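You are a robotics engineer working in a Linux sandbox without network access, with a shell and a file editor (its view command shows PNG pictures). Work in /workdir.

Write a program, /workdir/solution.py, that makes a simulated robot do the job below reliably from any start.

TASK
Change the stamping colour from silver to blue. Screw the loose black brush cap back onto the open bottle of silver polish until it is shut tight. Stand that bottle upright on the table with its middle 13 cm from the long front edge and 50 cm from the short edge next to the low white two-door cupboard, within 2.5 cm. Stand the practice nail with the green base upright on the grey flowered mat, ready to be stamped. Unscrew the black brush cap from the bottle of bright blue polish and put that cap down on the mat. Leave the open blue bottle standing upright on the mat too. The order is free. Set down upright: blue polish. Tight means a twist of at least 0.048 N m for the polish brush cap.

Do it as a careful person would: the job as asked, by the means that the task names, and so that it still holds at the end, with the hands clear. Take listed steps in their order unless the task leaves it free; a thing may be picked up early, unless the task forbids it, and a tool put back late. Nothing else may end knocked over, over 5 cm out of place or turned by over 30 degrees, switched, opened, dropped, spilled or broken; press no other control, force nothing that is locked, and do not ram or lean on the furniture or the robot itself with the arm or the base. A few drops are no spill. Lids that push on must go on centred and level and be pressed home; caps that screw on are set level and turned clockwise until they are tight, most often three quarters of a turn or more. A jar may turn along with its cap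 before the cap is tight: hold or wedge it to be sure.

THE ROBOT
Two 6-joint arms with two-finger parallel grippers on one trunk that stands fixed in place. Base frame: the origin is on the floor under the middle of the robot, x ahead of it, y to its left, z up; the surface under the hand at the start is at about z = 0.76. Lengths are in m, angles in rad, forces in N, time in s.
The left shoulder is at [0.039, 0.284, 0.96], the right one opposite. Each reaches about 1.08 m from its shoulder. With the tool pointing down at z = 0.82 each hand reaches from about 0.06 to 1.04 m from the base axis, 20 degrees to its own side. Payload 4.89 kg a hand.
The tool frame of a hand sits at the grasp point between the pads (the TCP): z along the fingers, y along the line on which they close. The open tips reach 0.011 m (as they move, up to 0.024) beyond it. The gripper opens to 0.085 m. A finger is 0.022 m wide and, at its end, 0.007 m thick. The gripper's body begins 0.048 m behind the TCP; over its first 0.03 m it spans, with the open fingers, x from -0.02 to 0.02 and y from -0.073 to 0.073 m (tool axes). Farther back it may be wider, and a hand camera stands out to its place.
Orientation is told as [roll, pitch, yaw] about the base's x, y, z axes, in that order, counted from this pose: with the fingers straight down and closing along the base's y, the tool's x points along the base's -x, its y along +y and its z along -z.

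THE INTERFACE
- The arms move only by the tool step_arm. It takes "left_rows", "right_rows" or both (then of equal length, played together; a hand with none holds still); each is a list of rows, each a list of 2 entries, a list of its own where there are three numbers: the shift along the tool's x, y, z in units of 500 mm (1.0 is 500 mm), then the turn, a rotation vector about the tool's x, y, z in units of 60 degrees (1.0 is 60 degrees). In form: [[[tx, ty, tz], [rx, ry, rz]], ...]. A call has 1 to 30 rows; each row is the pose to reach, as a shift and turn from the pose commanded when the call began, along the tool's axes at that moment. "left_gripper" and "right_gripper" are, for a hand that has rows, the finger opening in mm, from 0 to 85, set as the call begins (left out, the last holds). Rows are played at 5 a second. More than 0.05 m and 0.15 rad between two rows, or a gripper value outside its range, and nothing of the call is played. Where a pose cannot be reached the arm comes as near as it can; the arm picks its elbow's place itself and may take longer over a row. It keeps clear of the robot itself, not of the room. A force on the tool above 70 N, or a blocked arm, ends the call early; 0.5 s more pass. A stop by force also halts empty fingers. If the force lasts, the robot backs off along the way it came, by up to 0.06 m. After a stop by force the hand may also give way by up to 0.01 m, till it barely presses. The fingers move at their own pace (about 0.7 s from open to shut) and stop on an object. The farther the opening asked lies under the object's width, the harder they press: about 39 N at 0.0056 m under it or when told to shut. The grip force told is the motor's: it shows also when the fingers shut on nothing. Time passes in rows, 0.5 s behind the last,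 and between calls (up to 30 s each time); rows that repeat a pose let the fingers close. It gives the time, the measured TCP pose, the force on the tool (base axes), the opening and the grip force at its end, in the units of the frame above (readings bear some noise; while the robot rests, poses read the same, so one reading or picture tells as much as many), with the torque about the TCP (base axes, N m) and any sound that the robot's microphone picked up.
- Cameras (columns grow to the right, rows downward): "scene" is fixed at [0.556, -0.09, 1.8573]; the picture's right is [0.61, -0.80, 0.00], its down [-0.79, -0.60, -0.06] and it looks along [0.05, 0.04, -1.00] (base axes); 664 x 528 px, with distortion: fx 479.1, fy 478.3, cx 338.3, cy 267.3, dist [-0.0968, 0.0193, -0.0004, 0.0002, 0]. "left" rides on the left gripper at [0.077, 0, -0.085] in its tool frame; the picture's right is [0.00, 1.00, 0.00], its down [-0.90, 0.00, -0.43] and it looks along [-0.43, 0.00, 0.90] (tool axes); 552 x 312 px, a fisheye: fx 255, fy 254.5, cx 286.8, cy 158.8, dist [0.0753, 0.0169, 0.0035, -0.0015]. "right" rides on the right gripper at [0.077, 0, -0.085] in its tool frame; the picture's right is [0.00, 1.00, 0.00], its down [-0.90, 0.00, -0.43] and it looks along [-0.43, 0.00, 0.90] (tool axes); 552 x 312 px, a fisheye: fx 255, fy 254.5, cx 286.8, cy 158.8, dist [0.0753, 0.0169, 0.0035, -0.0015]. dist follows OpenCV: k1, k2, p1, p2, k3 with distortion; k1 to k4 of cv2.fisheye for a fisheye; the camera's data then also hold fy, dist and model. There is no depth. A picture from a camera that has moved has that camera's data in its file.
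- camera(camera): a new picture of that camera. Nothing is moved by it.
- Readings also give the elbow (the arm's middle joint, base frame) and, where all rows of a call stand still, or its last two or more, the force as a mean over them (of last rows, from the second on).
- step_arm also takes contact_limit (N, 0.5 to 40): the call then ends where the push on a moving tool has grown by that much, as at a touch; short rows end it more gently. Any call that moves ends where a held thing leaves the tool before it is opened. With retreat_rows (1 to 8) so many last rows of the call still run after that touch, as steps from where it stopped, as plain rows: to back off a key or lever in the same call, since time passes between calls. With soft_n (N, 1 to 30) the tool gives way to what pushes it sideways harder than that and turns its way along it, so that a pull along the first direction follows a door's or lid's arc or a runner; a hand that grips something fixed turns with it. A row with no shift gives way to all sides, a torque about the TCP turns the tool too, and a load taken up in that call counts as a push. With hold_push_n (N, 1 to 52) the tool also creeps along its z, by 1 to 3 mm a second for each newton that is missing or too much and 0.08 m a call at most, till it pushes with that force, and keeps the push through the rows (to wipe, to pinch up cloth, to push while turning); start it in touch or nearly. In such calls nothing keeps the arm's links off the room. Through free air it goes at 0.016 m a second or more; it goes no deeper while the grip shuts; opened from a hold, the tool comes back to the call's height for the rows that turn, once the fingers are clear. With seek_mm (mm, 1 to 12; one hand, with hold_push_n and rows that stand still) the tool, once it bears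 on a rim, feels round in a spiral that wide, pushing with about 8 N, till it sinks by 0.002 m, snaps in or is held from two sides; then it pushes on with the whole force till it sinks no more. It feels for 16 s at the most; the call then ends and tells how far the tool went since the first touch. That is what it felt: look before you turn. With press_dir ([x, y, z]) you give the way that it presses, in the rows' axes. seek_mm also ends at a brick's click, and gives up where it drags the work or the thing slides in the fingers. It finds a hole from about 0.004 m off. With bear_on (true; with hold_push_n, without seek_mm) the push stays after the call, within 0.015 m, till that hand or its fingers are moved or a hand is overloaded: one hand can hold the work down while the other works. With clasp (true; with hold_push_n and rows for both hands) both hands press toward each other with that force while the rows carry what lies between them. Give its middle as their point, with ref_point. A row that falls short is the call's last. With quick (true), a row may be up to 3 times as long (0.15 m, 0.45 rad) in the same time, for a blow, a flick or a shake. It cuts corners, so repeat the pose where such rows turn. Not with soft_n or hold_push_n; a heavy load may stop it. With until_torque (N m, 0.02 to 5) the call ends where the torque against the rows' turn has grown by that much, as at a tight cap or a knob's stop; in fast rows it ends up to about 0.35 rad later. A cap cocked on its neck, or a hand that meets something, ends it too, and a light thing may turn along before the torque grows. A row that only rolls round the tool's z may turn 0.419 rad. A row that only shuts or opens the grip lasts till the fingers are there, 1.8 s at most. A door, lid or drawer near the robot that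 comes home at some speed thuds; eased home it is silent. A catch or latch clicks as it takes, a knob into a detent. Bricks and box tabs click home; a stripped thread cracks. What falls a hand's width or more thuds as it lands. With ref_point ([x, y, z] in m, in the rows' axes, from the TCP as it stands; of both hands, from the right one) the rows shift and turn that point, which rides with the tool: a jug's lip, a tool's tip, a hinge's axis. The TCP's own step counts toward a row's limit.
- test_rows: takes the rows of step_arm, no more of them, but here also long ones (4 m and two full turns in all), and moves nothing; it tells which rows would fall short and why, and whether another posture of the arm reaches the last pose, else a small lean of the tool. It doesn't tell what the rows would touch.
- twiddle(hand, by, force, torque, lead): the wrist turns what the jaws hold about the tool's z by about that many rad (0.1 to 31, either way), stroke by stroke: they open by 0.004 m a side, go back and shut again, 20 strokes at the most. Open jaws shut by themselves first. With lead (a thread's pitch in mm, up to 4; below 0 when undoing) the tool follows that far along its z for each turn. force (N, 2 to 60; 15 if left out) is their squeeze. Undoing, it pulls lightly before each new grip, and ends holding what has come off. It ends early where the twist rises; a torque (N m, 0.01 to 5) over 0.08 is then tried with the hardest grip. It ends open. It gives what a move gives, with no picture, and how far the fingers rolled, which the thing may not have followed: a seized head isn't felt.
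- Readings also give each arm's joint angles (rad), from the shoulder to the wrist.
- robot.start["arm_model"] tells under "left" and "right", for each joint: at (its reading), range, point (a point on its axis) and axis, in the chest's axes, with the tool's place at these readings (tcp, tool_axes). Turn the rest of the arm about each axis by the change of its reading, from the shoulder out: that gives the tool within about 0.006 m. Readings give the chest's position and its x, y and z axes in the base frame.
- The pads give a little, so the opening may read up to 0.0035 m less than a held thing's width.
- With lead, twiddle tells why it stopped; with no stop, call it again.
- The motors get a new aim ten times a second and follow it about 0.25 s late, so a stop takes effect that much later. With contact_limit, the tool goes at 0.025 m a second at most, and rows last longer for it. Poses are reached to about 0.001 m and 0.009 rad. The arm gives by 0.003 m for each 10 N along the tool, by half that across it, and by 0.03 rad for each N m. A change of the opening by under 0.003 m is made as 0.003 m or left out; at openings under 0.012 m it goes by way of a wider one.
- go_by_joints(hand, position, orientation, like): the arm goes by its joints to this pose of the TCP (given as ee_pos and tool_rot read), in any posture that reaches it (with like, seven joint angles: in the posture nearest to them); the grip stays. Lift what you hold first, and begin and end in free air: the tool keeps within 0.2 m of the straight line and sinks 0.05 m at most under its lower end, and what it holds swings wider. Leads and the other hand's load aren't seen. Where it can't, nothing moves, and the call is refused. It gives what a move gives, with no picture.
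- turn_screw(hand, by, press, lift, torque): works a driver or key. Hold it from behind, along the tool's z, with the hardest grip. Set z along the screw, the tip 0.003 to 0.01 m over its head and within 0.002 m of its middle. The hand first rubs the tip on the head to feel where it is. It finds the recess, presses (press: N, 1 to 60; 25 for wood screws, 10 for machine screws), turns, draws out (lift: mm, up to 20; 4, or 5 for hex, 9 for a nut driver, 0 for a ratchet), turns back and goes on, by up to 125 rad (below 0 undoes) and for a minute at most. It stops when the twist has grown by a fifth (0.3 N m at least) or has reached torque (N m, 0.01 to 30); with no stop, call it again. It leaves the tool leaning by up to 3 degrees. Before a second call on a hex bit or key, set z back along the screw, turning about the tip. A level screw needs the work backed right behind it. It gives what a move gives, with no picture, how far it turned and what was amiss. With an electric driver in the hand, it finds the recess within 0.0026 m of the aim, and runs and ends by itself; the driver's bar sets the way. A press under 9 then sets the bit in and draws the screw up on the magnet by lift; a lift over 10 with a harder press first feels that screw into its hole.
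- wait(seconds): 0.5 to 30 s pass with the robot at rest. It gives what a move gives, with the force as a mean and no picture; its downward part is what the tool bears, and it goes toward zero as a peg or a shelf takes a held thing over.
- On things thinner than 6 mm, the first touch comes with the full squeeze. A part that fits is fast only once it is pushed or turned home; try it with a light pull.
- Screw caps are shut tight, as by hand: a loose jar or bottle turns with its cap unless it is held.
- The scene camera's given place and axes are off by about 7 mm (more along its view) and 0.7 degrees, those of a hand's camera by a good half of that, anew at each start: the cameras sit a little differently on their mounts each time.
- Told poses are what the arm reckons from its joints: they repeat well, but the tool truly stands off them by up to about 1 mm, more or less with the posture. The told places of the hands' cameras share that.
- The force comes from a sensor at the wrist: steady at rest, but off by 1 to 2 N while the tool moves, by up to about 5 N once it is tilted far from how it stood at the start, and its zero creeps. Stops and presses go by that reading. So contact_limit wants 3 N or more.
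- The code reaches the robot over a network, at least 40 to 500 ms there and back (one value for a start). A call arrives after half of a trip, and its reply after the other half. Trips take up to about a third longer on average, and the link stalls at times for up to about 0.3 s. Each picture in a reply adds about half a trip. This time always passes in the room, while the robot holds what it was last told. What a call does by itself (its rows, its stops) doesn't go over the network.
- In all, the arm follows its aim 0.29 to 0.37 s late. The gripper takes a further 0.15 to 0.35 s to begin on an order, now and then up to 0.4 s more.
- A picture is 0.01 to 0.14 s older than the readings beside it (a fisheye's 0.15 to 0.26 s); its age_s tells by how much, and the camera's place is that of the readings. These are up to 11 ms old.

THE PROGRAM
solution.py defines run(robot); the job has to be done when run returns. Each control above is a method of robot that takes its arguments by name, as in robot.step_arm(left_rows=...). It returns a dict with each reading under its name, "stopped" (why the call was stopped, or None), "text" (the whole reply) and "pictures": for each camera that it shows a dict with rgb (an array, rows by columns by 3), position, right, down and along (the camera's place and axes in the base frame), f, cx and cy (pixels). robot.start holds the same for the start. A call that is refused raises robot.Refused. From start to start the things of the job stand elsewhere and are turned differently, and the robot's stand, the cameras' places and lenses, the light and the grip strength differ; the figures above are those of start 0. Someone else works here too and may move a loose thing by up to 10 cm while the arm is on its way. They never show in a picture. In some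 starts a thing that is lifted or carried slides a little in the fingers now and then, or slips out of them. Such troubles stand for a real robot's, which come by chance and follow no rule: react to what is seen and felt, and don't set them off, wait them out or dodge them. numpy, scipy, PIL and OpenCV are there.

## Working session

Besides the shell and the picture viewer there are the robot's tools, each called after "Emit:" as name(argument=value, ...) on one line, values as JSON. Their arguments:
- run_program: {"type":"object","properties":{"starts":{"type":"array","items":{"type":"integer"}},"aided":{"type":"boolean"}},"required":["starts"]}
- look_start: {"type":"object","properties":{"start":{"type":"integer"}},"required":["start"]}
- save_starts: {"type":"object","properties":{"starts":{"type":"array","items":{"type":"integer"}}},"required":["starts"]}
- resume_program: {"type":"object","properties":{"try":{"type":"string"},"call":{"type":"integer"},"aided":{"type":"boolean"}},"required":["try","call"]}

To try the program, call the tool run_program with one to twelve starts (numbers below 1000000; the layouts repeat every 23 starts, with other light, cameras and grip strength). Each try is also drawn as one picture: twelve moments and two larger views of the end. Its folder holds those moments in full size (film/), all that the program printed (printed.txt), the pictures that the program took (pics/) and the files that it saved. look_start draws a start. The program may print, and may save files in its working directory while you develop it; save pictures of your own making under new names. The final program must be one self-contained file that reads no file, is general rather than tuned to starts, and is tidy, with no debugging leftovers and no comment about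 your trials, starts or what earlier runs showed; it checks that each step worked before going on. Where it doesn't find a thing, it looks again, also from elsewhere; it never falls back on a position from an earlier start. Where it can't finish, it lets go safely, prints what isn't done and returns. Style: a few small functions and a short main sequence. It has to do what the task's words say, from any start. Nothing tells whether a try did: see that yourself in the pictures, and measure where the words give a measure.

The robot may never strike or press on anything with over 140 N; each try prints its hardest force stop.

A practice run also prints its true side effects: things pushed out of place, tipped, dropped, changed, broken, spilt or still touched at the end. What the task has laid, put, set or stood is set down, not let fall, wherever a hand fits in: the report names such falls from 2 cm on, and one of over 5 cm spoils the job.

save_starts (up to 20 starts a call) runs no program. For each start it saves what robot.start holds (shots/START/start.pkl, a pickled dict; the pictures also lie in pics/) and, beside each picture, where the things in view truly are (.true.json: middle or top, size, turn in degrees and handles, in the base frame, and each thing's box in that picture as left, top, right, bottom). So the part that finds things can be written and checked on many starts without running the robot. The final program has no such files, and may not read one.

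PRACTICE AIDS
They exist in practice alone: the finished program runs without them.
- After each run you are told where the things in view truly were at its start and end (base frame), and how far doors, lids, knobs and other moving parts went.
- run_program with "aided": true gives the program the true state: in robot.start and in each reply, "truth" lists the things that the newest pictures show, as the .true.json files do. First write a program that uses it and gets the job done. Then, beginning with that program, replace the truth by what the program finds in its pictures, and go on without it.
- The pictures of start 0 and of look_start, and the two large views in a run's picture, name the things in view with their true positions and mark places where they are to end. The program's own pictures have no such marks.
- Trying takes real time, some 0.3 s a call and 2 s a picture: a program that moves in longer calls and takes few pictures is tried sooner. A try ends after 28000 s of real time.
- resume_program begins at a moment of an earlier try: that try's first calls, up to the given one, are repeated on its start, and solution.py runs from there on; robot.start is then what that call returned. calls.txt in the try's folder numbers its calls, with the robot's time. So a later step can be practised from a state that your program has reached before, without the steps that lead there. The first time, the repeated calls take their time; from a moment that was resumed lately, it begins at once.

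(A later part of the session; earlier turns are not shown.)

View /workdir/view/a.png

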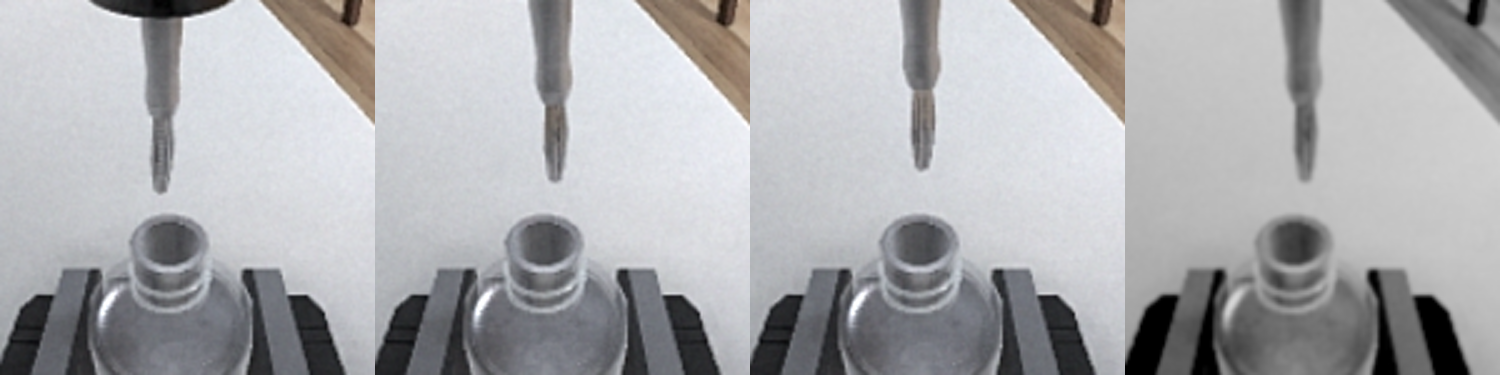

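```bash
cd /workdir && wc -l dev/main.py && sed -n 1,520p dev/main.py
```

```text
989 dev/main.py
"""Changes the stamping colour from silver to blue.

The hand cameras survey the table and are calibrated on the mat's pattern. Things are found
by matching their outlines. One hand holds a bottle from the side while the other works on
its cap. Every step checks its result and is taken up again when it has not worked.
"""
import warnings
from collections import namedtuple
from contextlib import suppress
from dataclasses import dataclass

import cv2
import numpy as np
from numpy.linalg import norm
from scipy.optimize import least_squares
from scipy.spatial.transform import Rotation

UP = np.array([0.0, 0.0, 1.0])
TABLE = 0.76
MAT = TABLE + 0.001
CLEAR = TABLE + 0.12            # from this height on a hand passes over the things of the job
FROM_FRONT, FROM_SIDE = 0.13, 0.50
FINGER_ROW = 190                # the fingers reach into a hand's picture below this row

MOUTH = 0.047                   # heights over a bottle's foot: its mouth, and the cap's middle
CAP_SEATED, CAP_SHUT = 0.0555, 0.0515
BRUSH_TIP = 0.043               # from the cap's middle
CAP_LYING = TABLE + 0.0095
CAP_IN_HAND = np.array([-0.002, 0.0, 0.0215])
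CAP_SLANT = 60                  # degrees between the fingers and a cap gripped from the side
TIGHT = 0.09                    # N m

SEEN, LIKELY, HINTED = 0.42, 0.3, 0.15      # outline scores
STILL = [[0, 0, 0], [0, 0, 0]]  # a row without motion

Grip = namedtuple('Grip', 'wide shut least most')       # openings asked and widths felt, in mm
BOTTLE_GRIP = Grip(52, 20, 23.5, 31)
NAIL_GRIP = Grip(40, 7, 8.5, 25)
CAP_GRIP = Grip(30, 10.5, 13, 18)


class Setback(Exception):
    """A step has not worked and has to be taken up again."""


# ---------------------------------------------------------------------------- geometry

def rot(vector):
    return Rotation.from_rotvec(vector).as_matrix()


def unit(vector):
    return vector / (norm(vector, axis=-1, keepdims=True) + 1e-12)


def heading(degrees):
    angle = np.radians(degrees)
    return np.stack([np.cos(angle), np.sin(angle), 0 * angle], -1)


def azimuth(vector):
    return np.degrees(np.arctan2(vector[1], vector[0]))


def at_height(point, z):
    return np.array([point[0], point[1], z])


def apart(a, b):
    return norm(a[..., :2] - b[..., :2], axis=-1)


def tool(yaw, tilt=0, roll=0):
    """Tool axes. A tilt below zero swings the fingers from straight down toward the yaw."""
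    yaw, tilt, roll = np.radians([yaw, tilt, roll])
    return rot(yaw * UP) @ np.diag([-1, 1, -1]) @ rot([0, tilt, 0]) @ rot(-roll * UP)


def yaw_of(axes):
    return azimuth(np.cross(axes[:, 1], UP))


def plane(low, high, z, step):
    x, y = np.meshgrid(*(np.arange(low[i], high[i], step) for i in (0, 1)), indexing='ij')
    return np.dstack([x, y, np.full_like(x, z)])


# ---------------------------------------------------------------------------- pictures

def disc(size):
    return cv2.getStructuringElement(cv2.MORPH_ELLIPSE, (size, size))


def blur(image, sigma):
    """Gaussian blur that leaves out unseen (NaN) pixels."""
    seen = np.isfinite(image)
    total = cv2.GaussianBlur(np.where(seen, image, 0), (0, 0), sigma)
    return np.where(seen, total / cv2.GaussianBlur(np.float32(seen), (0, 0), sigma), np.nan)


class View:
    """A hand's picture, as cues that do not depend on exposure and colour cast."""

    def __init__(self, arm, picture, rows):
        self.arm, self.lens = arm, picture
        self.axes = np.array([picture[key] for key in ('right', 'down', 'along')]).T
        log = np.log(cv2.GaussianBlur(np.float32(picture['rgb']), (0, 0), 0.7) + 12)
        light = log.mean(2)
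        tint = log - light[..., None]
        table = np.ptp(tint, axis=2) < 0.2
        table &= light >= np.percentile(light[table], 70)
        red, green, blue = np.moveaxis(tint - np.median(tint[table], axis=0), 2, 0)
        dark = np.median(light[table]) - light
        cues = {'dark': dark, 'black': cv2.morphologyEx(dark, cv2.MORPH_CLOSE, disc(7)),
                'blue': blue - np.maximum(red, green), 'green': green - np.maximum(red, blue),
                'cool': blue - red}
        self.cues = {name: cue[:rows] for name, cue in cues.items()}

    def place(self, mount=None):
        """The camera's position and axes, corrected for how it sits on its mount."""
        mount = self.arm.mount if mount is None else mount
        return self.lens['position'] + self.axes @ mount[:3], self.axes @ rot(mount[3:])

    def pixels(self, points):
        position, axes = self.place()
        x, y, z = np.moveaxis(np.float32(points - position) @ np.float32(axes), -1, 0)
        radius = np.hypot(x, y) + 1e-9
        angle = np.arctan2(radius, z)
        scale = angle / radius * np.polyval(np.float32([*self.lens['dist'][::-1], 1]), angle ** 2)
        return (np.float32(self.lens['cx'] + self.lens['f'] * x * scale),
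                np.float32(self.lens['cy'] + self.lens['fy'] * y * scale))

    def sample(self, cue, points):
        """The cue at a 2-D array of points in the room; NaN where they are out of sight."""
        return cv2.remap(self.cues[cue], *self.pixels(points), cv2.INTER_LINEAR, borderValue=np.nan)


def mosaic(views, cue, grid):
    return np.nanmedian([view.sample(cue, grid) for view in views], axis=0)


def shared_points(views, grid):
    """Points of the mat's pattern seen in two views, as rays in each camera's own axes."""
    def pattern(view):
        dark = view.sample('dark', grid)
        detail = blur(dark, 1.2) - blur(dark, 6)
        detail = np.nan_to_num(detail / np.sqrt(blur(detail ** 2, 10) + 0.001))
        seen = cv2.erode(np.uint8(np.isfinite(dark)), np.ones((31, 31)), borderValue=0)
        return view, np.uint8(np.clip(128 + 50 * detail, 0, 255)), seen

    def rays(view, pixels):
        position, axes = view.place()
        points = grid[0, 0] + (grid[1, 1] - grid[0, 0]) * np.c_[pixels[:, 0, ::-1], np.zeros(len(pixels))]
        return view, (points - position) @ axes

    patterns = [pattern(view) for view in views]
    for index, (view, image, seen) in enumerate(patterns):
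        for other, other_image, other_seen in patterns[:index]:
            here = cv2.goodFeaturesToTrack(image, 60, 0.1, 14, mask=seen & other_seen, blockSize=9)
            if here is None:
                continue
            there, found, error = cv2.calcOpticalFlowPyrLK(image, other_image, here, None,
                                                           winSize=(25, 25), maxLevel=2)
            good = (found[:, 0] > 0) & (error[:, 0] < 16)
            if good.sum() >= 8:
                yield rays(view, here[good]), rays(other, there[good])


def calibrate(views, arms, mat):
    """Sets the cameras' mounts so that all views agree on where the mat's pattern lies."""
    pairs = list(shared_points(views, plane(mat.min(0), mat.max(0), MAT, 0.001)))
    if len(pairs) < 6:
        raise Setback("too little of the mat's pattern is seen")
    usual = np.tile([0.003] * 3 + [0.006] * 3, 2)

    def on_mat(view, rays, mounts):
        position, axes = view.place(mounts.reshape(2, 6)[arms.index(view.arm)])
        rays = rays @ axes.T
        return position[:2] + rays[:, :2] * (MAT - position[2]) / rays[:, 2:]

    def misfit(mounts):
        gaps = [(on_mat(*a, mounts) - on_mat(*b, mounts)).ravel() / 0.0005 for a, b in pairs]
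        return np.concatenate(gaps + [mounts / usual])

    mounts = np.zeros(12)
    for loss in ('soft_l1', 'cauchy'):
        mounts = least_squares(misfit, mounts, x_scale=usual, loss=loss).x
    arms[0].mount, arms[1].mount = mounts.reshape(2, 6)


# ---------------------------------------------------------------------------- the table

def find_mat(views):
    """The four corners of the mat, whose grey is cooler and darker than the table's."""
    grid = plane((0.4, -0.7), (1.25, 0.7), MAT, 0.003)
    matness = blur(mosaic(views, 'cool', grid) + 0.05 * mosaic(views, 'dark', grid), 1.5)
    boxes = []
    for level in np.arange(0.01, 0.1, 0.01):
        mask = np.uint8(matness > level)
        cv2.drawContours(mask, cv2.findContours(mask, cv2.RETR_EXTERNAL, cv2.CHAIN_APPROX_SIMPLE)[0], -1, 1, -1)
        mask = cv2.morphologyEx(mask, cv2.MORPH_OPEN, disc(21))
        for patch in cv2.findContours(mask, cv2.RETR_EXTERNAL, cv2.CHAIN_APPROX_SIMPLE)[0]:
            box, area = cv2.boxPoints(cv2.minAreaRect(patch)), cv2.contourArea(patch)
            if 0.08 < area * 0.003 ** 2 < 0.16 and area > 0.9 * cv2.contourArea(box):
                boxes.append(box)
    if not boxes:
        raise Setback('the mat is not seen')
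    return grid[0, 0, :2] + 0.003 * boxes[len(boxes) // 2][:, ::-1]


def find_corner(views, mat):
    """The table's front corner by the cupboard, and the directions inward and along the front.

    The edges are where the grey top gives way to the wooden floor.
    """
    def floor(points):
        return np.nanmin([view.sample('cool', points) for view in views], axis=0) < -0.22

    grid = plane((0.25, mat[:, 1].min()), (mat[:, 0].min(), mat[:, 1].max() + 0.1), TABLE, 0.002)
    wood = cv2.morphologyEx(np.uint8(floor(grid)), cv2.MORPH_OPEN, np.ones((7, 35)))
    front = grid[len(grid) - 1 - wood[::-1].argmax(0), np.arange(grid.shape[1])]
    steps = front[100:] - front[:-100]
    slope = np.median(steps[:, 0] / steps[:, 1])
    inward, along = unit(np.array([[1, -slope, 0], [slope, 1, 0]]))
    depth = np.median(front @ inward)
    strip = plane((depth + 0.01, front[-1] @ along), (depth + 0.04, 1.1), TABLE, 0.002) @ [inward, along, UP]
    beyond = cv2.erode(np.uint8(floor(strip).mean(0) > 0.6), np.ones(9), anchor=(0, 0)).ravel()
    if np.median(abs(front @ inward - depth)) > 0.004 or not beyond.any():
        raise Setback("the table's edges are not seen")
    return strip[0, beyond.argmax()] - 0.01 * inward, inward, along


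def find_clutter(views, grid, mat):
    """Marks what stands on the table, where the views disagree, and what lies flat on the mat."""
    details = []
    for view in views:
        dark = view.sample('dark', grid)
        seen = cv2.erode(np.uint8(np.isfinite(dark)), disc(9))
        details.append(np.where(seen, blur(dark, 1.5) - blur(dark, 6), np.nan))
    ground = np.nanmedian(details, axis=0)
    discord = np.nanmedian([blur(abs(detail - ground), 3) for detail in details], axis=0)
    standing = discord / (blur(abs(ground), 4) + 0.03) > 0.36
    black = mosaic(views, 'black', grid)
    on_mat = depth_inside(mat, grid) > 0.012
    flat = np.uint8(on_mat & (black < 0.6 * np.nanmedian(black[on_mat])))
    return (cv2.morphologyEx(np.uint8(standing), cv2.MORPH_OPEN, disc(3))
            | cv2.morphologyEx(flat, cv2.MORPH_OPEN, disc(13)))


def depth_inside(corners, points):
    """How far the points lie inside a rectangle."""
    middles = (corners + np.roll(corners, 1, axis=0)) / 2
    inward = unit(corners.mean(0) - middles)
    return ((points[..., None, :2] - middles) * inward).sum(-1).min(-1)


# ---------------------------------------------------------------------------- outlines
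# A pose is a point and a direction: six numbers. A shape is a list of the parts of a round
# thing. A part has marks at which a cue falls off toward the outside within a margin, or
# exceeds a level, by its contrast or more. A mark is (height, radius, outward along, outward
# across, angle from the camera's side). A part with a veto must not be there.

Part = namedtuple('Part', 'cue contrast marks margin level veto', defaults=(0, None, False))


def ring(height, radius, angles=range(0, 360, 30), end=0):
    return [(height, radius, 0.8 * end, 1 - 0.2 * abs(end), np.radians(a)) for a in angles]


def sides(heights, radius):
    return [mark for height in heights for mark in ring(height, radius, (-90, 90))]


GLASS = Part('dark', 0.04, ring(0.029, 0.0143, range(0, 360, 24)))
SILVER = Part('cool', 0.02, ring(0.029, 0.0135, range(0, 360, 24)), margin=0.0012)
BLUE = Part('blue', 0.18, ring(0.028, 0.0125, range(-130, 131, 20)), margin=0.001)
COLOURED = Part('cool', 0.05, ring(0.028, 0.012, range(-90, 91, 30)), level=0.13, veto=True)
OPENING = Part('dark', 0.05, ring(MOUTH, 0.0038))
CAP_ON_TOP = Part('black', 0.3, sides((0.05, 0.056, 0.062), 0.008) + ring(0.067, 0.0078, range(120, 241, 30), 1))
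CAP_OUTLINE = Part('black', 0.2, sides(np.linspace(-0.013, 0.013, 5), 0.008)
                   + ring(-0.016, 0.0075, range(0, 360, 45), -1) + ring(0.016, 0.0075, range(0, 360, 45), 1))
CAP_ENDS = [Part('black', 0.2, [(0.019 * end, 0.004, end, 0, angle) for angle in (-1.6, 1.6)], 0.006) for end in (-1, 1)]
CAP_COLOUR = Part('black', 0.08, sides((-0.012, -0.004, 0.004, 0.012), 0.004), level=0.75)
RIM = Part('black', 0.3, ring(0.016, 0.0078, range(-60, 61, 20), 1) + sides((0.014, 0.015), 0.008))
BRUSH = Part('dark', 0.1, sides(np.linspace(0.022, 0.032, 6), 0.002)
             + [(height, 0.0015, 0, 2, angle) for height in (0.035, 0.038, 0.041) for angle in (-1.6, 1.6)])

SILVER_OPEN = [GLASS, SILVER, OPENING, COLOURED]
SILVER_SHUT = [SILVER, CAP_ON_TOP, COLOURED]
BLUE_OPEN, BLUE_SHUT = [BLUE, OPENING], [BLUE, CAP_ON_TOP]
NAIL = [Part('green', 0.1, ring(0.0025, 0.011, range(-126, 127, 18)))]
CAP = [CAP_OUTLINE, *CAP_ENDS, CAP_COLOUR, CAP_COLOUR._replace(cue='cool', level=0.3, veto=True)]


def match_in(view, shape, poses, slack):
    """How well one view shows each part at each pose, and the share of it that is in sight."""
    origin, axis = np.float32(poses[:, None, :3]), np.float32(unit(poses[:, None, 3:]))
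    sight = np.float32(view.place()[0] - origin)
    side = unit(np.cross(axis, sight))
    front = np.cross(side, axis)
    gap = np.maximum(slack, 1.5 * norm(sight, axis=2, keepdims=True) / view.lens['f'])
    scores, seen = [], []
    for part in shape:
        height, radius, along, across, angle = np.float32(part.marks).T[..., None]
        radial = np.cos(angle) * front + np.sin(angle) * side
        point = origin + height * axis + radius * radial
        outward = (gap + part.margin) * (along * axis + across * radial)
        step = view.sample(part.cue, point - outward) - (part.level or view.sample(part.cue, point + outward))
        votes = np.nan_to_num(step / (abs(step) + part.contrast))
        scores.append((np.maximum(votes, 0) if part.veto else np.minimum(votes, 2.5 * votes)).mean(1))
        seen.append(np.isfinite(step).mean(1))
    return np.array([scores, seen])


def match(views, shape, poses, slack):
    """How well the views show the shape at each pose; its weakest part counts the most."""
    totals = np.zeros((2, len(shape), len(poses)))
    for view in views:
        for batch in np.array_split(np.arange(len(poses)), len(poses) // 20000 + 1):
            batch = batch[np.isfinite(view.sample('dark', poses[batch, None, :3]))[:, 0]]
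            if len(batch):
                totals[..., batch] += match_in(view, shape, poses[batch], slack)
    scores = totals[0] / np.maximum(totals[1], min(len(views), 2))
    vetoes = np.array([part.veto for part in shape])
    return (scores[~vetoes].mean(0) + scores[~vetoes].min(0)) / 2 - 1.5 * scores[vetoes].sum(0)


def refine(views, shape, pose, shifts, swings=()):
    """The score and the best pose within the given shifts of its point and swings of its axis."""
    freedom = np.array([[*shift, 0, 0, 0] for shift in shifts] + [[0, 0, 0, *swing] for swing in swings])
    draws = np.random.default_rng(0).uniform(-1, 1, (80 * len(freedom) ** 2, len(freedom))) @ freedom
    for scale in (1, 0.5, 0.25, 0.12):
        poses = pose + scale * draws
        scores = match(views, shape, poses, 0.002 * scale)
        pose = poses[np.argsort(scores)[-5:]].mean(0)
    return scores.max(), np.r_[pose[:3], unit(pose[3:])]


@dataclass(eq=False)
class Thing:
    name: str
    shapes: list                # what it may look like at present
    grip: Grip
    lying: bool = False
    pose: np.ndarray = None
    leads: tuple = ()           # other places where the survey saw something like it

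    @property
    def place(self):
        return self.pose[:3]

    def settle(self, views, pose):
        swings = [0.4 * np.cross(UP, pose[3:])] if self.lying else []
        fits = [refine(views, shape, pose, 0.004 * np.eye(3)[:2], swings) for shape in self.shapes]
        return max(fits, key=lambda pair: pair[0])

    def search(self, views, low, high):
        """The likeliest (score, pose) pairs within a stretch of the table, best first."""
        places = plane(low, high, CAP_LYING if self.lying else TABLE, 0.003).reshape(-1, 3)
        axes = heading(np.arange(0, 180, 30)) if self.lying else [UP]
        poses = np.vstack([np.c_[places, np.tile(axis, (len(places), 1))] for axis in axes])
        scores, found = np.max([match(views, shape, poses, 0.002) for shape in self.shapes], axis=0), []
        for _ in range(5):
            pose = poses[scores.argmax()]
            scores[apart(poses, pose) < 0.02] = -1
            found.append(self.settle(views, pose))
        return sorted(found, key=lambda pair: -pair[0])


def brush_score(views, middle, axis):
    """How much an even, thin stem stands out beyond that end of a lying cap."""
    stem = middle + np.linspace(0.02, 0.036, 17)[:, None] * axis
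    scores = []
    for view in views:
        across = 0.0035 * unit(np.cross(axis, view.place()[0] - middle))
        left, centre, right = view.sample('dark', np.array([stem - across, stem, stem + across]))
        ridge = np.minimum(abs(centre - left), abs(centre - right))
        scores.append(np.nanmean(np.minimum(ridge, 0.2)) - 0.5 * np.nanstd(centre))
    return np.nanmean(scores)


def cap_on_neck(views, bottle):
    """The pose of a cap that sits on the bottle, level or cocked; None if there is none."""
    axes = unit(np.array([UP] + [UP + lean * side for lean in (0.2, 0.4) for side in heading(np.arange(0, 360, 30))]))
    pivot = bottle + (MOUTH - 0.003) * UP
    poses = np.vstack([np.c_[pivot + rise * axes, -axes] for rise in (0.008, 0.012, 0.016, 0.02)])
    pose = poses[match(views, [CAP_OUTLINE], poses, 0.002).argmax()]
    score, pose = refine(views, [CAP_OUTLINE], pose, 0.002 * np.eye(3), 0.1 * np.eye(3)[:2])
    return pose if score > LIKELY else None


def sits_level(cap):
    return -cap[5] > 0.985 and cap[2] < TABLE + CAP_SEATED + 0.004


def find_brush(view, guess, ahead):
    """The pose of the held cap, which can only slide and swing in the plane between the fingers."""
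    shifts, swings = np.arange(-0.008, 0.009, 0.002), np.arange(-0.4, 0.41, 0.04)
    poses = guess + np.array([np.r_[shift * ahead + rise * UP, swing * ahead]
                              for shift in shifts for rise in shifts for swing in swings])
    pose = poses[match([view], [RIM, BRUSH], poses, 0.001).argmax()]
    score, pose = refine([view], [RIM, BRUSH], pose, [0.002 * ahead, 0.002 * UP], [0.08 * ahead])
    if score < LIKELY:
        raise Setback('the brush is not seen under the cap')
    return pose


# ---------------------------------------------------------------------------- the arms

class Arm:
    def __init__(self, robot, name, readings):
        self.robot, self.name, self.readings = robot, name, readings
        self.side = 1 if name == 'left' else -1
        self.base = np.array(robot.start['arm_model'][name]['point'][0])
        self.mount = np.zeros(6)
        self.held = None
        self.taken_at = None    # the pose in which the held thing was gripped

    def read(self, key):
        return np.array(self.readings[f'{self.name}_{key}'])

    @property
    def position(self):
        return self.read('ee_pos')

    @property
    def axes(self):
        return Rotation.from_euler('xyz', self.read('tool_rot')).as_matrix() @ tool(0)

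    def rows(self, position, axes, step=0.04):
        shift = self.axes.T @ (position - self.position)
        turn = Rotation.from_matrix(self.axes.T @ axes).as_rotvec()
        count = min(30, 1 + int(max(norm(shift) / step, norm(turn) / 0.14)))
        return [[list(shift * part / 0.5), list(turn * part / (np.pi / 3))]
                for part in np.arange(1, count + 1) / count]

    def reaches(self, position, axes):
        reply = self.robot.test_rows(**{f'{self.name}_rows': self.rows(position, axes)})
        return 'every row is in reach' in reply['text']

    def play(self, rows, opening=None, **options):
        """Plays the rows and tells whether they were stopped."""
        if opening is not None:
            options[f'{self.name}_gripper'] = opening
        try:
            self.readings.update(self.robot.step_arm(**{f'{self.name}_rows': rows}, **options))
        except self.robot.Refused as refusal:
            raise Setback(f'a move was refused: {refusal}') from refusal
        if self.held:
            self.held.pose[:2] = (self.position + 0.015 * self.axes[:, 2])[:2]
            if not self.feels(self.held.grip):
                name, self.held = self.held.name, None
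                raise Setback(f'the {name} has slipped from the fingers')
        return bool(self.readings['stopped'])

    def go(self, position, axes=None, opening=None, step=0.04):
        axes = self.axes if axes is None else axes
        for _ in range(2):
            stopped = self.play(self.rows(position, axes, step), opening)
            if not stopped and norm(self.position - position) < 0.004:
                return
            if stopped:
                break
        raise Setback(f'the {self.name} hand did not get through')

    def feel(self, position, axes=None, limit=3, step=0.002):
        """Goes slowly, and tells whether a touch has stopped it."""
        return self.play(self.rows(position, self.axes if axes is None else axes, step), contact_limit=limit)

    def rise(self, height=CLEAR):
        if self.position[2] < height - 0.005:
            self.go(at_height(self.position, height))

    def travel(self, position, axes, opening=None, height=CLEAR):
        """Goes up, across and down, turning the way that keeps the wrist off its stop."""
        self.rise(height)
        above = at_height(position, max(position[2], height))
        if abs(yaw_of(axes) - yaw_of(self.axes)) > 150:
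            self.go((self.position + above) / 2, tool(0))
        self.go(above, axes, opening)
        if position[2] < height and self.feel(position, axes, limit=8, step=0.005):
            raise Setback(f'the {self.name} hand met something on its way down')

    def park(self):
        spot = np.array([0.48, 0.42 * self.side, 1.0])
        if norm(self.position - spot) > 0.01:
            self.travel(spot, tool(0))

    def feels(self, grip):
        return self.read('grasp_force') > 5 and grip.least < 1000 * self.read('width') < grip.most

    def open(self, opening):
        self.held = None
        self.play([STILL], opening)

    def shut(self, grip):
        self.open(grip.shut)
        if not self.feels(grip):
            self.open(grip.wide)
            raise Setback('the fingers did not get hold of it')

    def lean_for(self, point):
        """The outward tilt that brings a far point into reach."""
        return -np.clip(170 * (apart(point, self.base) - 0.85), 0, 30)

    def look(self, rows=FINGER_ROW):
        return View(self, self.robot.camera(camera=self.name)['pictures'][self.name], rows)

    def look_at(self, point, roll=0, distance=0.14):
        tilt = self.lean_for(point) if distance < 0.18 else -25     # stays under the lamp
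        axes = tool(azimuth(point - self.base), tilt, roll)
        self.travel(at_height(point, TABLE) - distance * axes[:, 2], axes)
        return self.look()


# ---------------------------------------------------------------------------- the job

class Job:
    def __init__(self, robot):
        readings = dict(robot.start)
```

```bash
cd /workdir && sed -n 520,1100p dev/main.py
```

```text
        readings = dict(robot.start)
        self.arms = self.left, self.right = Arm(robot, 'left', readings), Arm(robot, 'right', readings)
        self.holder = None      # the arm that holds a bottle fast on the table
        self.silver = Thing('silver bottle', [SILVER_OPEN], BOTTLE_GRIP)
        self.blue = Thing('blue bottle', [BLUE_SHUT], BOTTLE_GRIP)
        self.nail = Thing('green nail', [NAIL], NAIL_GRIP)
        self.cap = Thing('loose cap', [CAP], CAP_GRIP, lying=True)
        self.things = [self.silver, self.blue, self.nail, self.cap]
        self.views = []

    def other(self, arm):
        return self.right if arm is self.left else self.left

    def use(self, arm):
        self.other(arm).park()
        return arm

    def nearest_arm(self, *points):
        return self.use(min(self.arms, key=lambda arm: max(apart(point, arm.base) for point in points)))

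    # ------------------------------------------------------------------------ looking

    def survey(self):
        """Finds the mat, the table's corner, the clutter and the things of the job."""
        shift = 0.003 * len(self.views)
        for arm in self.arms:
            stations = [(0.5, 0.14, 0), (0.6, 0.2, 0), (0.68, 0.1, -5), (0.74, 0.22, -15), (0.8, 0.1, -22)]
            for x, y, tilt in [(0.5, 0.6, 0)] * (arm is self.left) + stations:
                self.use(arm).travel(np.array([x, (y + shift) * arm.side, 1.0]), tool(0, tilt))
                self.views.append(arm.look())
        self.mat = find_mat(self.views)
        middle = at_height(self.mat.mean(0), TABLE)
        for arm in self.arms[::-1]:
            point = middle + [-0.05, 0.06 * arm.side, 0]
            self.views += [self.use(arm).look_at(point, roll, distance)
                           for roll, distance in ((-80, 0.15), (0, 0.12), (80, 0.15))]
        calibrate(self.views, self.arms, self.mat)
        self.mat = find_mat(self.views)
        self.corner, self.inward, self.along = find_corner(self.views, self.mat)
        self.area = np.array([self.corner[0] + 0.02, middle[1] - 0.42]), middle[:2] + [0.16, 0.45]
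        for thing in self.things:
            found = thing.search(self.views, *self.area_of(thing))
            thing.pose, thing.leads = found[0][1], [pose[:3] for score, pose in found[1:3] if score > HINTED]
        self.map_room()

    def map_room(self):
        """Maps the distance to the clutter, leaving out the things of the job and their shadows."""
        self.grid = plane(*self.area, TABLE, 0.002)
        clutter = find_clutter(self.views, self.grid, self.mat)
        gaps = [apart(self.grid, thing.place) for thing in (self.silver, self.blue, self.nail)]
        clutter[np.min(gaps, axis=0) < 0.045] = 0
        patches = cv2.connectedComponents(clutter)[1]
        shadow = (np.min(gaps[:2], axis=0) < 0.13) & (self.grid[..., 0] < self.mat[:, 0].min())
        clutter[~np.isin(patches, patches[~shadow])] = 0
        self.free = 0.002 * cv2.distanceTransform(1 - clutter, cv2.DIST_L2, 5)

    def area_of(self, thing):
        """Where to look for a thing: the silver bottle stands in front of the spare ones."""
        low, high = self.area
        if thing is self.silver:
            return low - 0.02, np.array([self.mat[:, 0].min() + 0.02, high[1]])
        return (np.array([low[0], self.mat[:, 1].min()]), high) if thing.lying else (low, high)

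    def guesses(self, thing):
        """Where to look closely: the last known place, then what ever wider looks suggest."""
        last, leads, thing.leads = thing.place.copy(), thing.leads, ()
        low, high = self.area_of(thing)
        yield last
        arm = self.nearest_arm(last)
        views = [arm.look_at(last, roll, 0.22) for roll in (-80, 0, 80)]
        found = thing.search(views, last - 0.14, np.minimum(last[:2] + 0.14, high + 0.03))
        yield from (pose[:3] for score, pose in found[:2] if score > HINTED)
        yield from leads
        views = []
        for arm in self.arms[::-1]:
            for x in np.linspace(low[0] + 0.08, min(high[0] - 0.08, 0.95), 3):
                point = np.array([x, self.mat[:, 1].mean() + 0.15 * arm.side, TABLE])
                views += [self.use(arm).look_at(point, roll, 0.22) for roll in (-40, 40)]
        yield from (pose[:3] for _, pose in thing.search(views, low, high)[:3])

    def locate(self, thing):
        """Finds the thing afresh, and gives the close views in which it was seen."""
        for guess in self.guesses(thing):
            arm = self.nearest_arm(guess)
            views = [arm.look_at(guess, roll) for roll in (-70, 0, 70)]
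            score, pose = thing.search(views, guess - 0.03, guess + 0.03)[0]
            if score > SEEN:
                if thing.lying:
                    pose[3:] = max(pose[3:], -pose[3:], key=lambda axis: brush_score(views, pose[:3], axis))
                thing.pose, thing.leads = pose, ()
                return views
        raise Setback(f'the {thing.name} is not found')

    def confirm(self, arm, thing):
        """Checks with one more picture that the thing is where it is thought to be."""
        if thing.settle([arm.look()], thing.pose)[0] < HINTED:
            raise Setback(f'the {thing.name} is not where it was expected')

    # ------------------------------------------------------------------------ planning

    def room(self, points, but):
        """The distance from the points to the nearest thing other than the given one."""
        cells = np.int32((points[..., :2] - self.grid[0, 0, :2]) / 0.002)
        cells = np.clip(cells, 0, np.array(self.free.shape) - 1)
        distances = [self.free[cells[..., 0], cells[..., 1]]]
        for thing in self.things:
            if thing is not but and thing.pose is not None:
                middle = thing.place + 0.012 * thing.pose[3:]
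                distances.append(apart(points, middle) - (0.03 if thing.lying else 0.016))
        return np.min(distances, axis=0)

    def roomiest(self, spots, near, thing, needs):
        """The spot closest to `near` among those with room, given as (offset, radius) pairs."""
        lack = sum(np.maximum(radius - self.room(spots + offset, thing), 0) for offset, radius in needs)
        return spots[np.argmin(lack + 0.04 * apart(spots, near))]

    def mat_spot(self, arm, thing, leftward, reach, needs=((0, 0.05),)):
        """A free place on the mat, if possible on its front part and that far left of its middle."""
        spots = plane(self.mat.min(0), self.mat.max(0), MAT, 0.005).reshape(-1, 3)
        spots = spots[(depth_inside(self.mat, spots) > 0.045) & (apart(spots, arm.base) < reach)]
        return self.roomiest(spots, self.mat.mean(0) + [-0.07, leftward], thing, needs)

    def work_spot(self, bottle, holder):
        """A place near the front edge where both hands can get at a bottle."""
        nearest = max(self.corner[0] + 0.08, 0.52)
        spots = plane((nearest, -0.1), (max(nearest + 0.02, 0.62), 0.1), TABLE, 0.005).reshape(-1, 3)
        needs = [(length * heading(70 * holder.side), 0.075) for length in (0, 0.07, 0.14, 0.21)]
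        needs.append((0.06 * heading(-28 * holder.side), 0.06))
        return self.roomiest(spots, np.array([max(nearest + 0.01, 0.56), -0.02 * holder.side]), bottle, needs)

    def finger_axes(self, arm, thing, place, tilt):
        """Tool axes that keep the open fingers away from the thing's neighbours."""
        ahead = azimuth(place - arm.base)

        def merit(turn):
            fingers = place + np.outer([-0.045, -0.025, 0.025, 0.045], heading(ahead + turn + 90))
            return min(self.room(fingers, thing).min(), 0.035) - 0.00005 * abs(turn)

        widest = 30 if tilt else 90
        return tool(ahead + max(range(-widest, widest + 1, 15), key=merit), tilt)

    # ------------------------------------------------------------------------ carrying

    def take(self, arm, thing, position, axes):
        arm.travel(position + 0.07 * UP, axes, thing.grip.wide)
        self.confirm(arm, thing)
        if arm.feel(position, axes, limit=4, step=0.003):
            if arm.position[2] > position[2] + 0.003:
                raise Setback('the fingers met something on their way down')
            arm.go(arm.position + 0.001 * UP, axes)
        arm.shut(thing.grip)
        arm.held, arm.taken_at = thing, (arm.position, axes)

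    def set_down(self, arm, position, axes):
        if arm.feel(position + 0.02 * UP, axes, limit=5, step=0.005):
            raise Setback('something is in the way where it is to be set down')
        arm.feel(position - 0.004 * UP, axes, step=0.0015)
        arm.open(arm.held.grip.wide)
        arm.go(position + 0.075 * UP, axes)

    def stand(self, thing, choose_goal, yaw=None):
        """Stands an upright thing at a goal that is chosen once the thing has been found."""
        views = self.locate(thing)
        start, goal = thing.place.copy(), choose_goal()
        if apart(start, goal) < 0.01:
            return views
        arm = self.nearest_arm(start, goal)
        tilt = min(arm.lean_for(start), arm.lean_for(goal)) if thing is self.nail else 0
        height, depth = (0.028, 0.009) if thing is self.nail else (0.032, 0)
        axes = self.finger_axes(arm, thing, start, tilt)
        self.take(arm, thing, start + height * UP - depth * axes[:, 2], axes)
        lift = 0.035 if self.room(np.linspace(start, goal, 40), thing).min() > 0.035 else 0.085
        arm.go(arm.position + lift * UP, step=0.015)
        axes = self.finger_axes(arm, thing, goal, tilt) if yaw is None else tool(yaw)
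        position = goal + height * UP - depth * axes[:, 2]
        arm.go(position + lift * UP, axes, step=0.025)
        self.set_down(arm, position, axes)
        views = self.locate(thing)
        if apart(thing.place, goal) > 0.012:
            raise Setback(f'the {thing.name} does not stand where it should')
        return views

    def picking_pose(self, yaw):
        axes = tool(yaw, CAP_SLANT - 90)
        return self.cap.place - axes @ CAP_IN_HAND, axes

    def pick_cap(self, arm):
        """Picks up the lying cap with its brush pointing away from the wrist, turning it if need be."""
        for _ in range(3):
            self.locate(self.cap)
            brush = azimuth(self.cap.pose[3:])
            if abs(brush) < 110 and self.use(arm).reaches(*self.picking_pose(brush)):
                self.take(arm, self.cap, *self.picking_pose(brush))
                arm.go(arm.position + 0.035 * UP, step=0.015)
                return
            self.turn_cap(brush)
        raise Setback('the cap lies out of reach')

    def turn_cap(self, brush):
        """Lays the cap down nearer, with its brush pointing away from the robot."""
        backward = abs(brush) > 90
        position, axes = self.picking_pose(brush + 180 * backward)
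        arm = self.nearest_arm(position - 0.25 * axes[:, 2])
        self.take(arm, self.cap, position, axes)
        self.lay_cap(arm, -130 * arm.side if backward else 0, on_mat=False, backward=backward)

    def lay_cap(self, arm, yaw, on_mat, backward=False):
        """Lays the held cap down flat on a free place."""
        axes, brush = tool(yaw, CAP_SLANT - 90), heading(yaw + 180 * backward)
        needs = [(0, 0.045), (0.03 * brush, 0.025), (-0.12 * heading(yaw), 0.05)]
        if on_mat:
            spot = self.mat_spot(arm, self.cap, -0.06, 1.0, needs)
        else:
            near = np.array([self.mat[:, 0].min(), self.mat[:, 1].mean()])
            spots = plane((self.corner[0] + 0.1, -0.3), (min(near[0] - 0.05, 0.7), 0.3), TABLE, 0.01)
            spot = self.roomiest(spots.reshape(-1, 3), near, self.cap, needs + [(-0.12 * brush, 0.05)])
        position = at_height(spot, CAP_LYING) - axes @ CAP_IN_HAND
        arm.travel(position + 0.03 * UP, axes)
        self.set_down(arm, position, axes)

    # ------------------------------------------------------------------------ two hands at a bottle

    def bring(self, bottle, holder):
        """Stands the bottle where it can be worked on, and tells whether a cap is on it."""
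        views = self.stand(bottle, lambda: self.work_spot(bottle, holder), yaw=-20 * holder.side)
        return cap_on_neck(views, bottle.place) is not None

    def hold(self, bottle, holder):
        """Grips the bottle from the side, low down, and leaves it standing."""
        arm, axes = self.other(holder), tool(70 * holder.side, 68)
        arm.travel(at_height(bottle.place, CLEAR + 0.01) + 0.1 * heading(28 * arm.side), self.side_grip(arm))
        position = bottle.place + 0.019 * UP - 0.012 * axes[:, 2]
        holder.travel(position + 0.06 * heading(70 * holder.side) + 0.01 * UP, axes, 60)
        self.holder = holder
        self.confirm(holder, bottle)
        if holder.feel(position, axes, limit=5, step=0.005):
            raise Setback('the holding hand met something')
        holder.shut(bottle.grip)
        bottle.pose[:3] += axes[:, 1] * (axes[:, 1] @ (holder.position - bottle.place))

    def let_go(self):
        holder, self.holder = self.holder, None
        if holder:
            holder.open(50)
            holder.go(holder.position + 0.07 * heading(70 * holder.side) + 0.015 * UP)
            holder.park()

    def side_grip(self, arm):
        return tool(28 * arm.side, CAP_SLANT)

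    def look_at_neck(self, arm, bottle):
        """Takes the working hand aside and gives the pose of the cap on the held bottle."""
        axes = self.side_grip(arm)
        position = bottle.place + (CAP_SEATED + 0.01) * UP - axes @ CAP_IN_HAND - 0.05 * axes[:, 2]
        if arm.axes[2, 2] < -0.9:
            arm.travel(position, axes, height=TABLE + 0.14)
        else:
            arm.go(position, axes)
        cap = cap_on_neck([self.holder.look(rows=None), arm.look(rows=None)], bottle.place)
        if cap is None:
            raise Setback('no cap is seen on the bottle')
        return cap

    def find_mouth(self, bottle, views):
        """The held bottle's mouth: each camera tells where it lies across its line of sight."""
        mouth = bottle.place.copy()
        for view in views:
            across = unit(view.axes[:, 0] * [1, 1, 0])
            score, pose = refine([view], [OPENING], np.r_[mouth, UP], [0.0015 * across, 0.002 * UP])
            if score > LIKELY:
                mouth[:2] = pose[:2]
        return mouth

    def aim_brush(self, arm, bottle):
        """Holds the cap upright with its brush over the mouth; gives the cap's middle."""
        above, axes = (MOUTH + 0.015 + BRUSH_TIP) * UP, self.side_grip(arm)
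        middle, axis, mouth = CAP_IN_HAND, axes.T @ -UP, bottle.place
        for _ in range(4):
            arm.go(mouth + above - axes @ middle, axes)
            view, axes = self.holder.look(rows=None), arm.axes
            ahead = np.cross(UP, axes[:, 1])
            cap = find_brush(view, np.r_[arm.position + axes @ middle, axes @ axis], ahead)
            middle, axis = axes.T @ (cap[:3] - arm.position), axes.T @ cap[3:]
            mouth = self.find_mouth(bottle, [arm.look(rows=None), view])
            if apart(mouth, cap[:3] + BRUSH_TIP * cap[3:]) < 0.0008 and abs(cap[3:] @ ahead) < 0.04:
                break
            axes = rot(np.cross(cap[3:], -UP)) @ axes
        return cap[:3]

    def insert_cap(self, arm, bottle):
        """Lowers the brush into the bottle, seats the cap on the neck and lets go of it."""
        for nudge in (0, 0, 0.001, -0.001, 0.002, -0.002):
            middle = self.aim_brush(arm, bottle)
            start, axes = arm.position + nudge * arm.axes[:, 1], arm.axes
            seated = start + (TABLE + CAP_SEATED - middle[2]) * UP
            if nudge:
                arm.go(start, axes)
            arm.feel(seated, axes, step=0.0015)
            for _ in range(3):
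                if arm.position[2] > seated[2] + 0.012:
                    break
                arm.play([STILL] * 3, hold_push_n=8, seek_mm=3, press_dir=list(axes.T @ -UP))
                if arm.position[2] < seated[2] + 0.003:
                    arm.open(36)
                    return
                arm.go(seated + 0.009 * UP, axes)
                arm.feel(seated, axes, step=0.001)
            arm.go(start, axes, step=0.01)
        raise Setback('the cap does not go onto the neck')

    def pull_cap(self, arm, bottle):
        """Grips the cap that sits loose on the held bottle from the side; tells whether it lifts off."""
        cap, upright = self.look_at_neck(arm, bottle), self.side_grip(arm)
        across = upright[:, 1]
        axes = rot(across * np.clip(across @ np.cross(-UP, cap[3:]), -0.25, 0.25)) @ upright
        position = cap[:3] - across * (across @ (cap[:3] - bottle.place)) - axes @ CAP_IN_HAND
        arm.go(position - 0.04 * axes[:, 2], axes, 44)
        arm.feel(position, axes, limit=5, step=0.004)
        arm.shut(CAP_GRIP)
        arm.held, self.cap.pose = self.cap, np.r_[at_height(bottle.place, CAP_LYING), heading(0)]
        lifted = bottle.place + (MOUTH + 0.015 + BRUSH_TIP) * UP - upright @ CAP_IN_HAND
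        if arm.feel(lifted, upright, limit=8, step=0.003):
            arm.go(position, axes)
            arm.open(36)
            self.cap.pose = None
        return bool(arm.held)

    def take_cap_off(self, arm, bottle):
        for _ in range(3):
            if sits_level(self.look_at_neck(arm, bottle)):
                self.unscrew(arm, bottle)
            if self.pull_cap(arm, bottle):
                return
        raise Setback('the cap does not come off')

    def stroke(self, arm, bottle, way, **options):
        """Grips the cap from above and gives it a quarter turn, anticlockwise for way = 1."""
        position = bottle.place + 0.076 * UP
        axes = tool(70 * self.holder.side - 45 * way)
        if apart(arm.position, position) > 0.01:
            arm.travel(position + 0.03 * UP, axes, 26, height=TABLE + 0.14)
            if arm.feel(position, axes, limit=4, step=0.004):
                raise Setback('the fingers met the cap from above')
        else:
            arm.go(position, axes)
        arm.shut(CAP_GRIP)
        rows = [[[0, 0, -way * 0.0007 * part / 0.5], [0, 0, -way * 1.5 * part]] for part in np.arange(1, 13) / 12]
        return arm.play(rows, **options)

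    def screw_on(self, arm, bottle):
        """Turns the cap clockwise until it resists in two strokes running."""
        resisted = 0
        for _ in range(16):
            resisted = resisted + 1 if self.stroke(arm, bottle, -1, until_torque=TIGHT) else 0
            arm.open(24)
            if resisted == 2:
                return
        raise Setback('the cap does not get tight')

    def unscrew(self, arm, bottle):
        """Turns the cap anticlockwise until it gives to a light pull."""
        for _ in range(16):
            self.stroke(arm, bottle, 1)
            position = arm.position
            fast = arm.feel(position + 0.004 * UP, limit=3.5, step=0.001)
            arm.go(position)
            arm.open(24)
            if not fast:
                return
        raise Setback('the cap does not come loose')

    # ------------------------------------------------------------------------ the steps

    def shut_silver(self):
        arm, bottle = self.right, self.silver
        capped = self.bring(bottle, self.left)
        if not capped:
            self.pick_cap(arm)
        self.hold(bottle, self.left)
        bottle.shapes = [SILVER_OPEN, SILVER_SHUT]
        if capped and not sits_level(self.look_at_neck(arm, bottle)):
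            self.take_cap_off(arm, bottle)
        if arm.held:
            self.insert_cap(arm, bottle)
        if not sits_level(self.look_at_neck(arm, bottle)):
            raise Setback('the cap does not sit level')
        self.screw_on(arm, bottle)
        if self.look_at_neck(arm, bottle)[2] > TABLE + CAP_SHUT + 0.002:
            self.unscrew(arm, bottle)
            raise Setback('the cap has jammed before it was down')
        self.let_go()
        bottle.shapes, self.cap.pose = [SILVER_SHUT], None

    def place_silver(self):
        self.stand(self.silver, lambda: self.corner + FROM_FRONT * self.inward - FROM_SIDE * self.along)

    def open_blue(self):
        arm, bottle = self.left, self.blue
        if self.bring(bottle, self.right):
            self.hold(bottle, self.right)
            bottle.shapes = [BLUE_SHUT, BLUE_OPEN]
            self.take_cap_off(arm, bottle)
            self.let_go()
            self.lay_cap(arm, -20, on_mat=True)
        elif BLUE_OPEN not in bottle.shapes:
            raise Setback('no cap is seen on the blue bottle')
        bottle.shapes = [BLUE_OPEN]

    def cap_on_mat(self):
        self.locate(self.cap)
        return depth_inside(self.mat, self.cap.place) > 0.025

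    def place_cap(self):
        if not self.cap_on_mat():
            self.pick_cap(self.left)
            self.lay_cap(self.left, -20, on_mat=True)
            if not self.cap_on_mat():
                raise Setback('the cap has rolled off the mat')

    def place_blue(self):
        self.stand(self.blue, lambda: self.mat_spot(self.right, self.blue, -0.13, 0.88))

    def place_nail(self):
        self.stand(self.nail, lambda: self.mat_spot(self.left, self.nail, 0.02, 0.97))

    def make_safe(self):
        """Takes the hands away and sets down whatever is held."""
        for arm in self.arms:
            with suppress(Setback):
                if arm is not self.holder:
                    if not arm.held and arm.read('width') < 0.032:
                        arm.open(40)
                    arm.rise(TABLE + 0.14)
        with suppress(Setback):
            self.let_go()
        for arm in self.arms:
            with suppress(Setback):
                if arm.held is self.cap:
                    self.lay_cap(arm, 0, on_mat=False)
                elif arm.held:
                    position, axes = arm.taken_at
                    arm.travel(position + 0.03 * UP, axes)
                    self.set_down(arm, position, axes)

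    def attempt(self, step, tries=5):
        for _ in range(tries):
            try:
                step()
                return True
            except Setback as setback:
                print(f'{step.__name__}: {setback}')
                self.make_safe()
        return False


def run(robot):
    warnings.simplefilter('ignore', RuntimeWarning)
    job = Job(robot)
    steps = {job.shut_silver: 'screwing the cap onto the silver bottle',
             job.place_silver: 'standing the silver bottle in its place',
             job.open_blue: 'unscrewing the blue cap',
             job.place_cap: 'laying the blue cap on the mat',
             job.place_blue: 'standing the blue bottle on the mat',
             job.place_nail: 'standing the green nail on the mat'}
    surveyed = job.attempt(job.survey, tries=2)
    undone = [words for step, words in steps.items() if not (surveyed and job.attempt(step))]
    for arm in job.arms:
        with suppress(Setback):
            arm.park()
    print('Not done: ' + '; '.join(undone) if undone else 'Done.')
```

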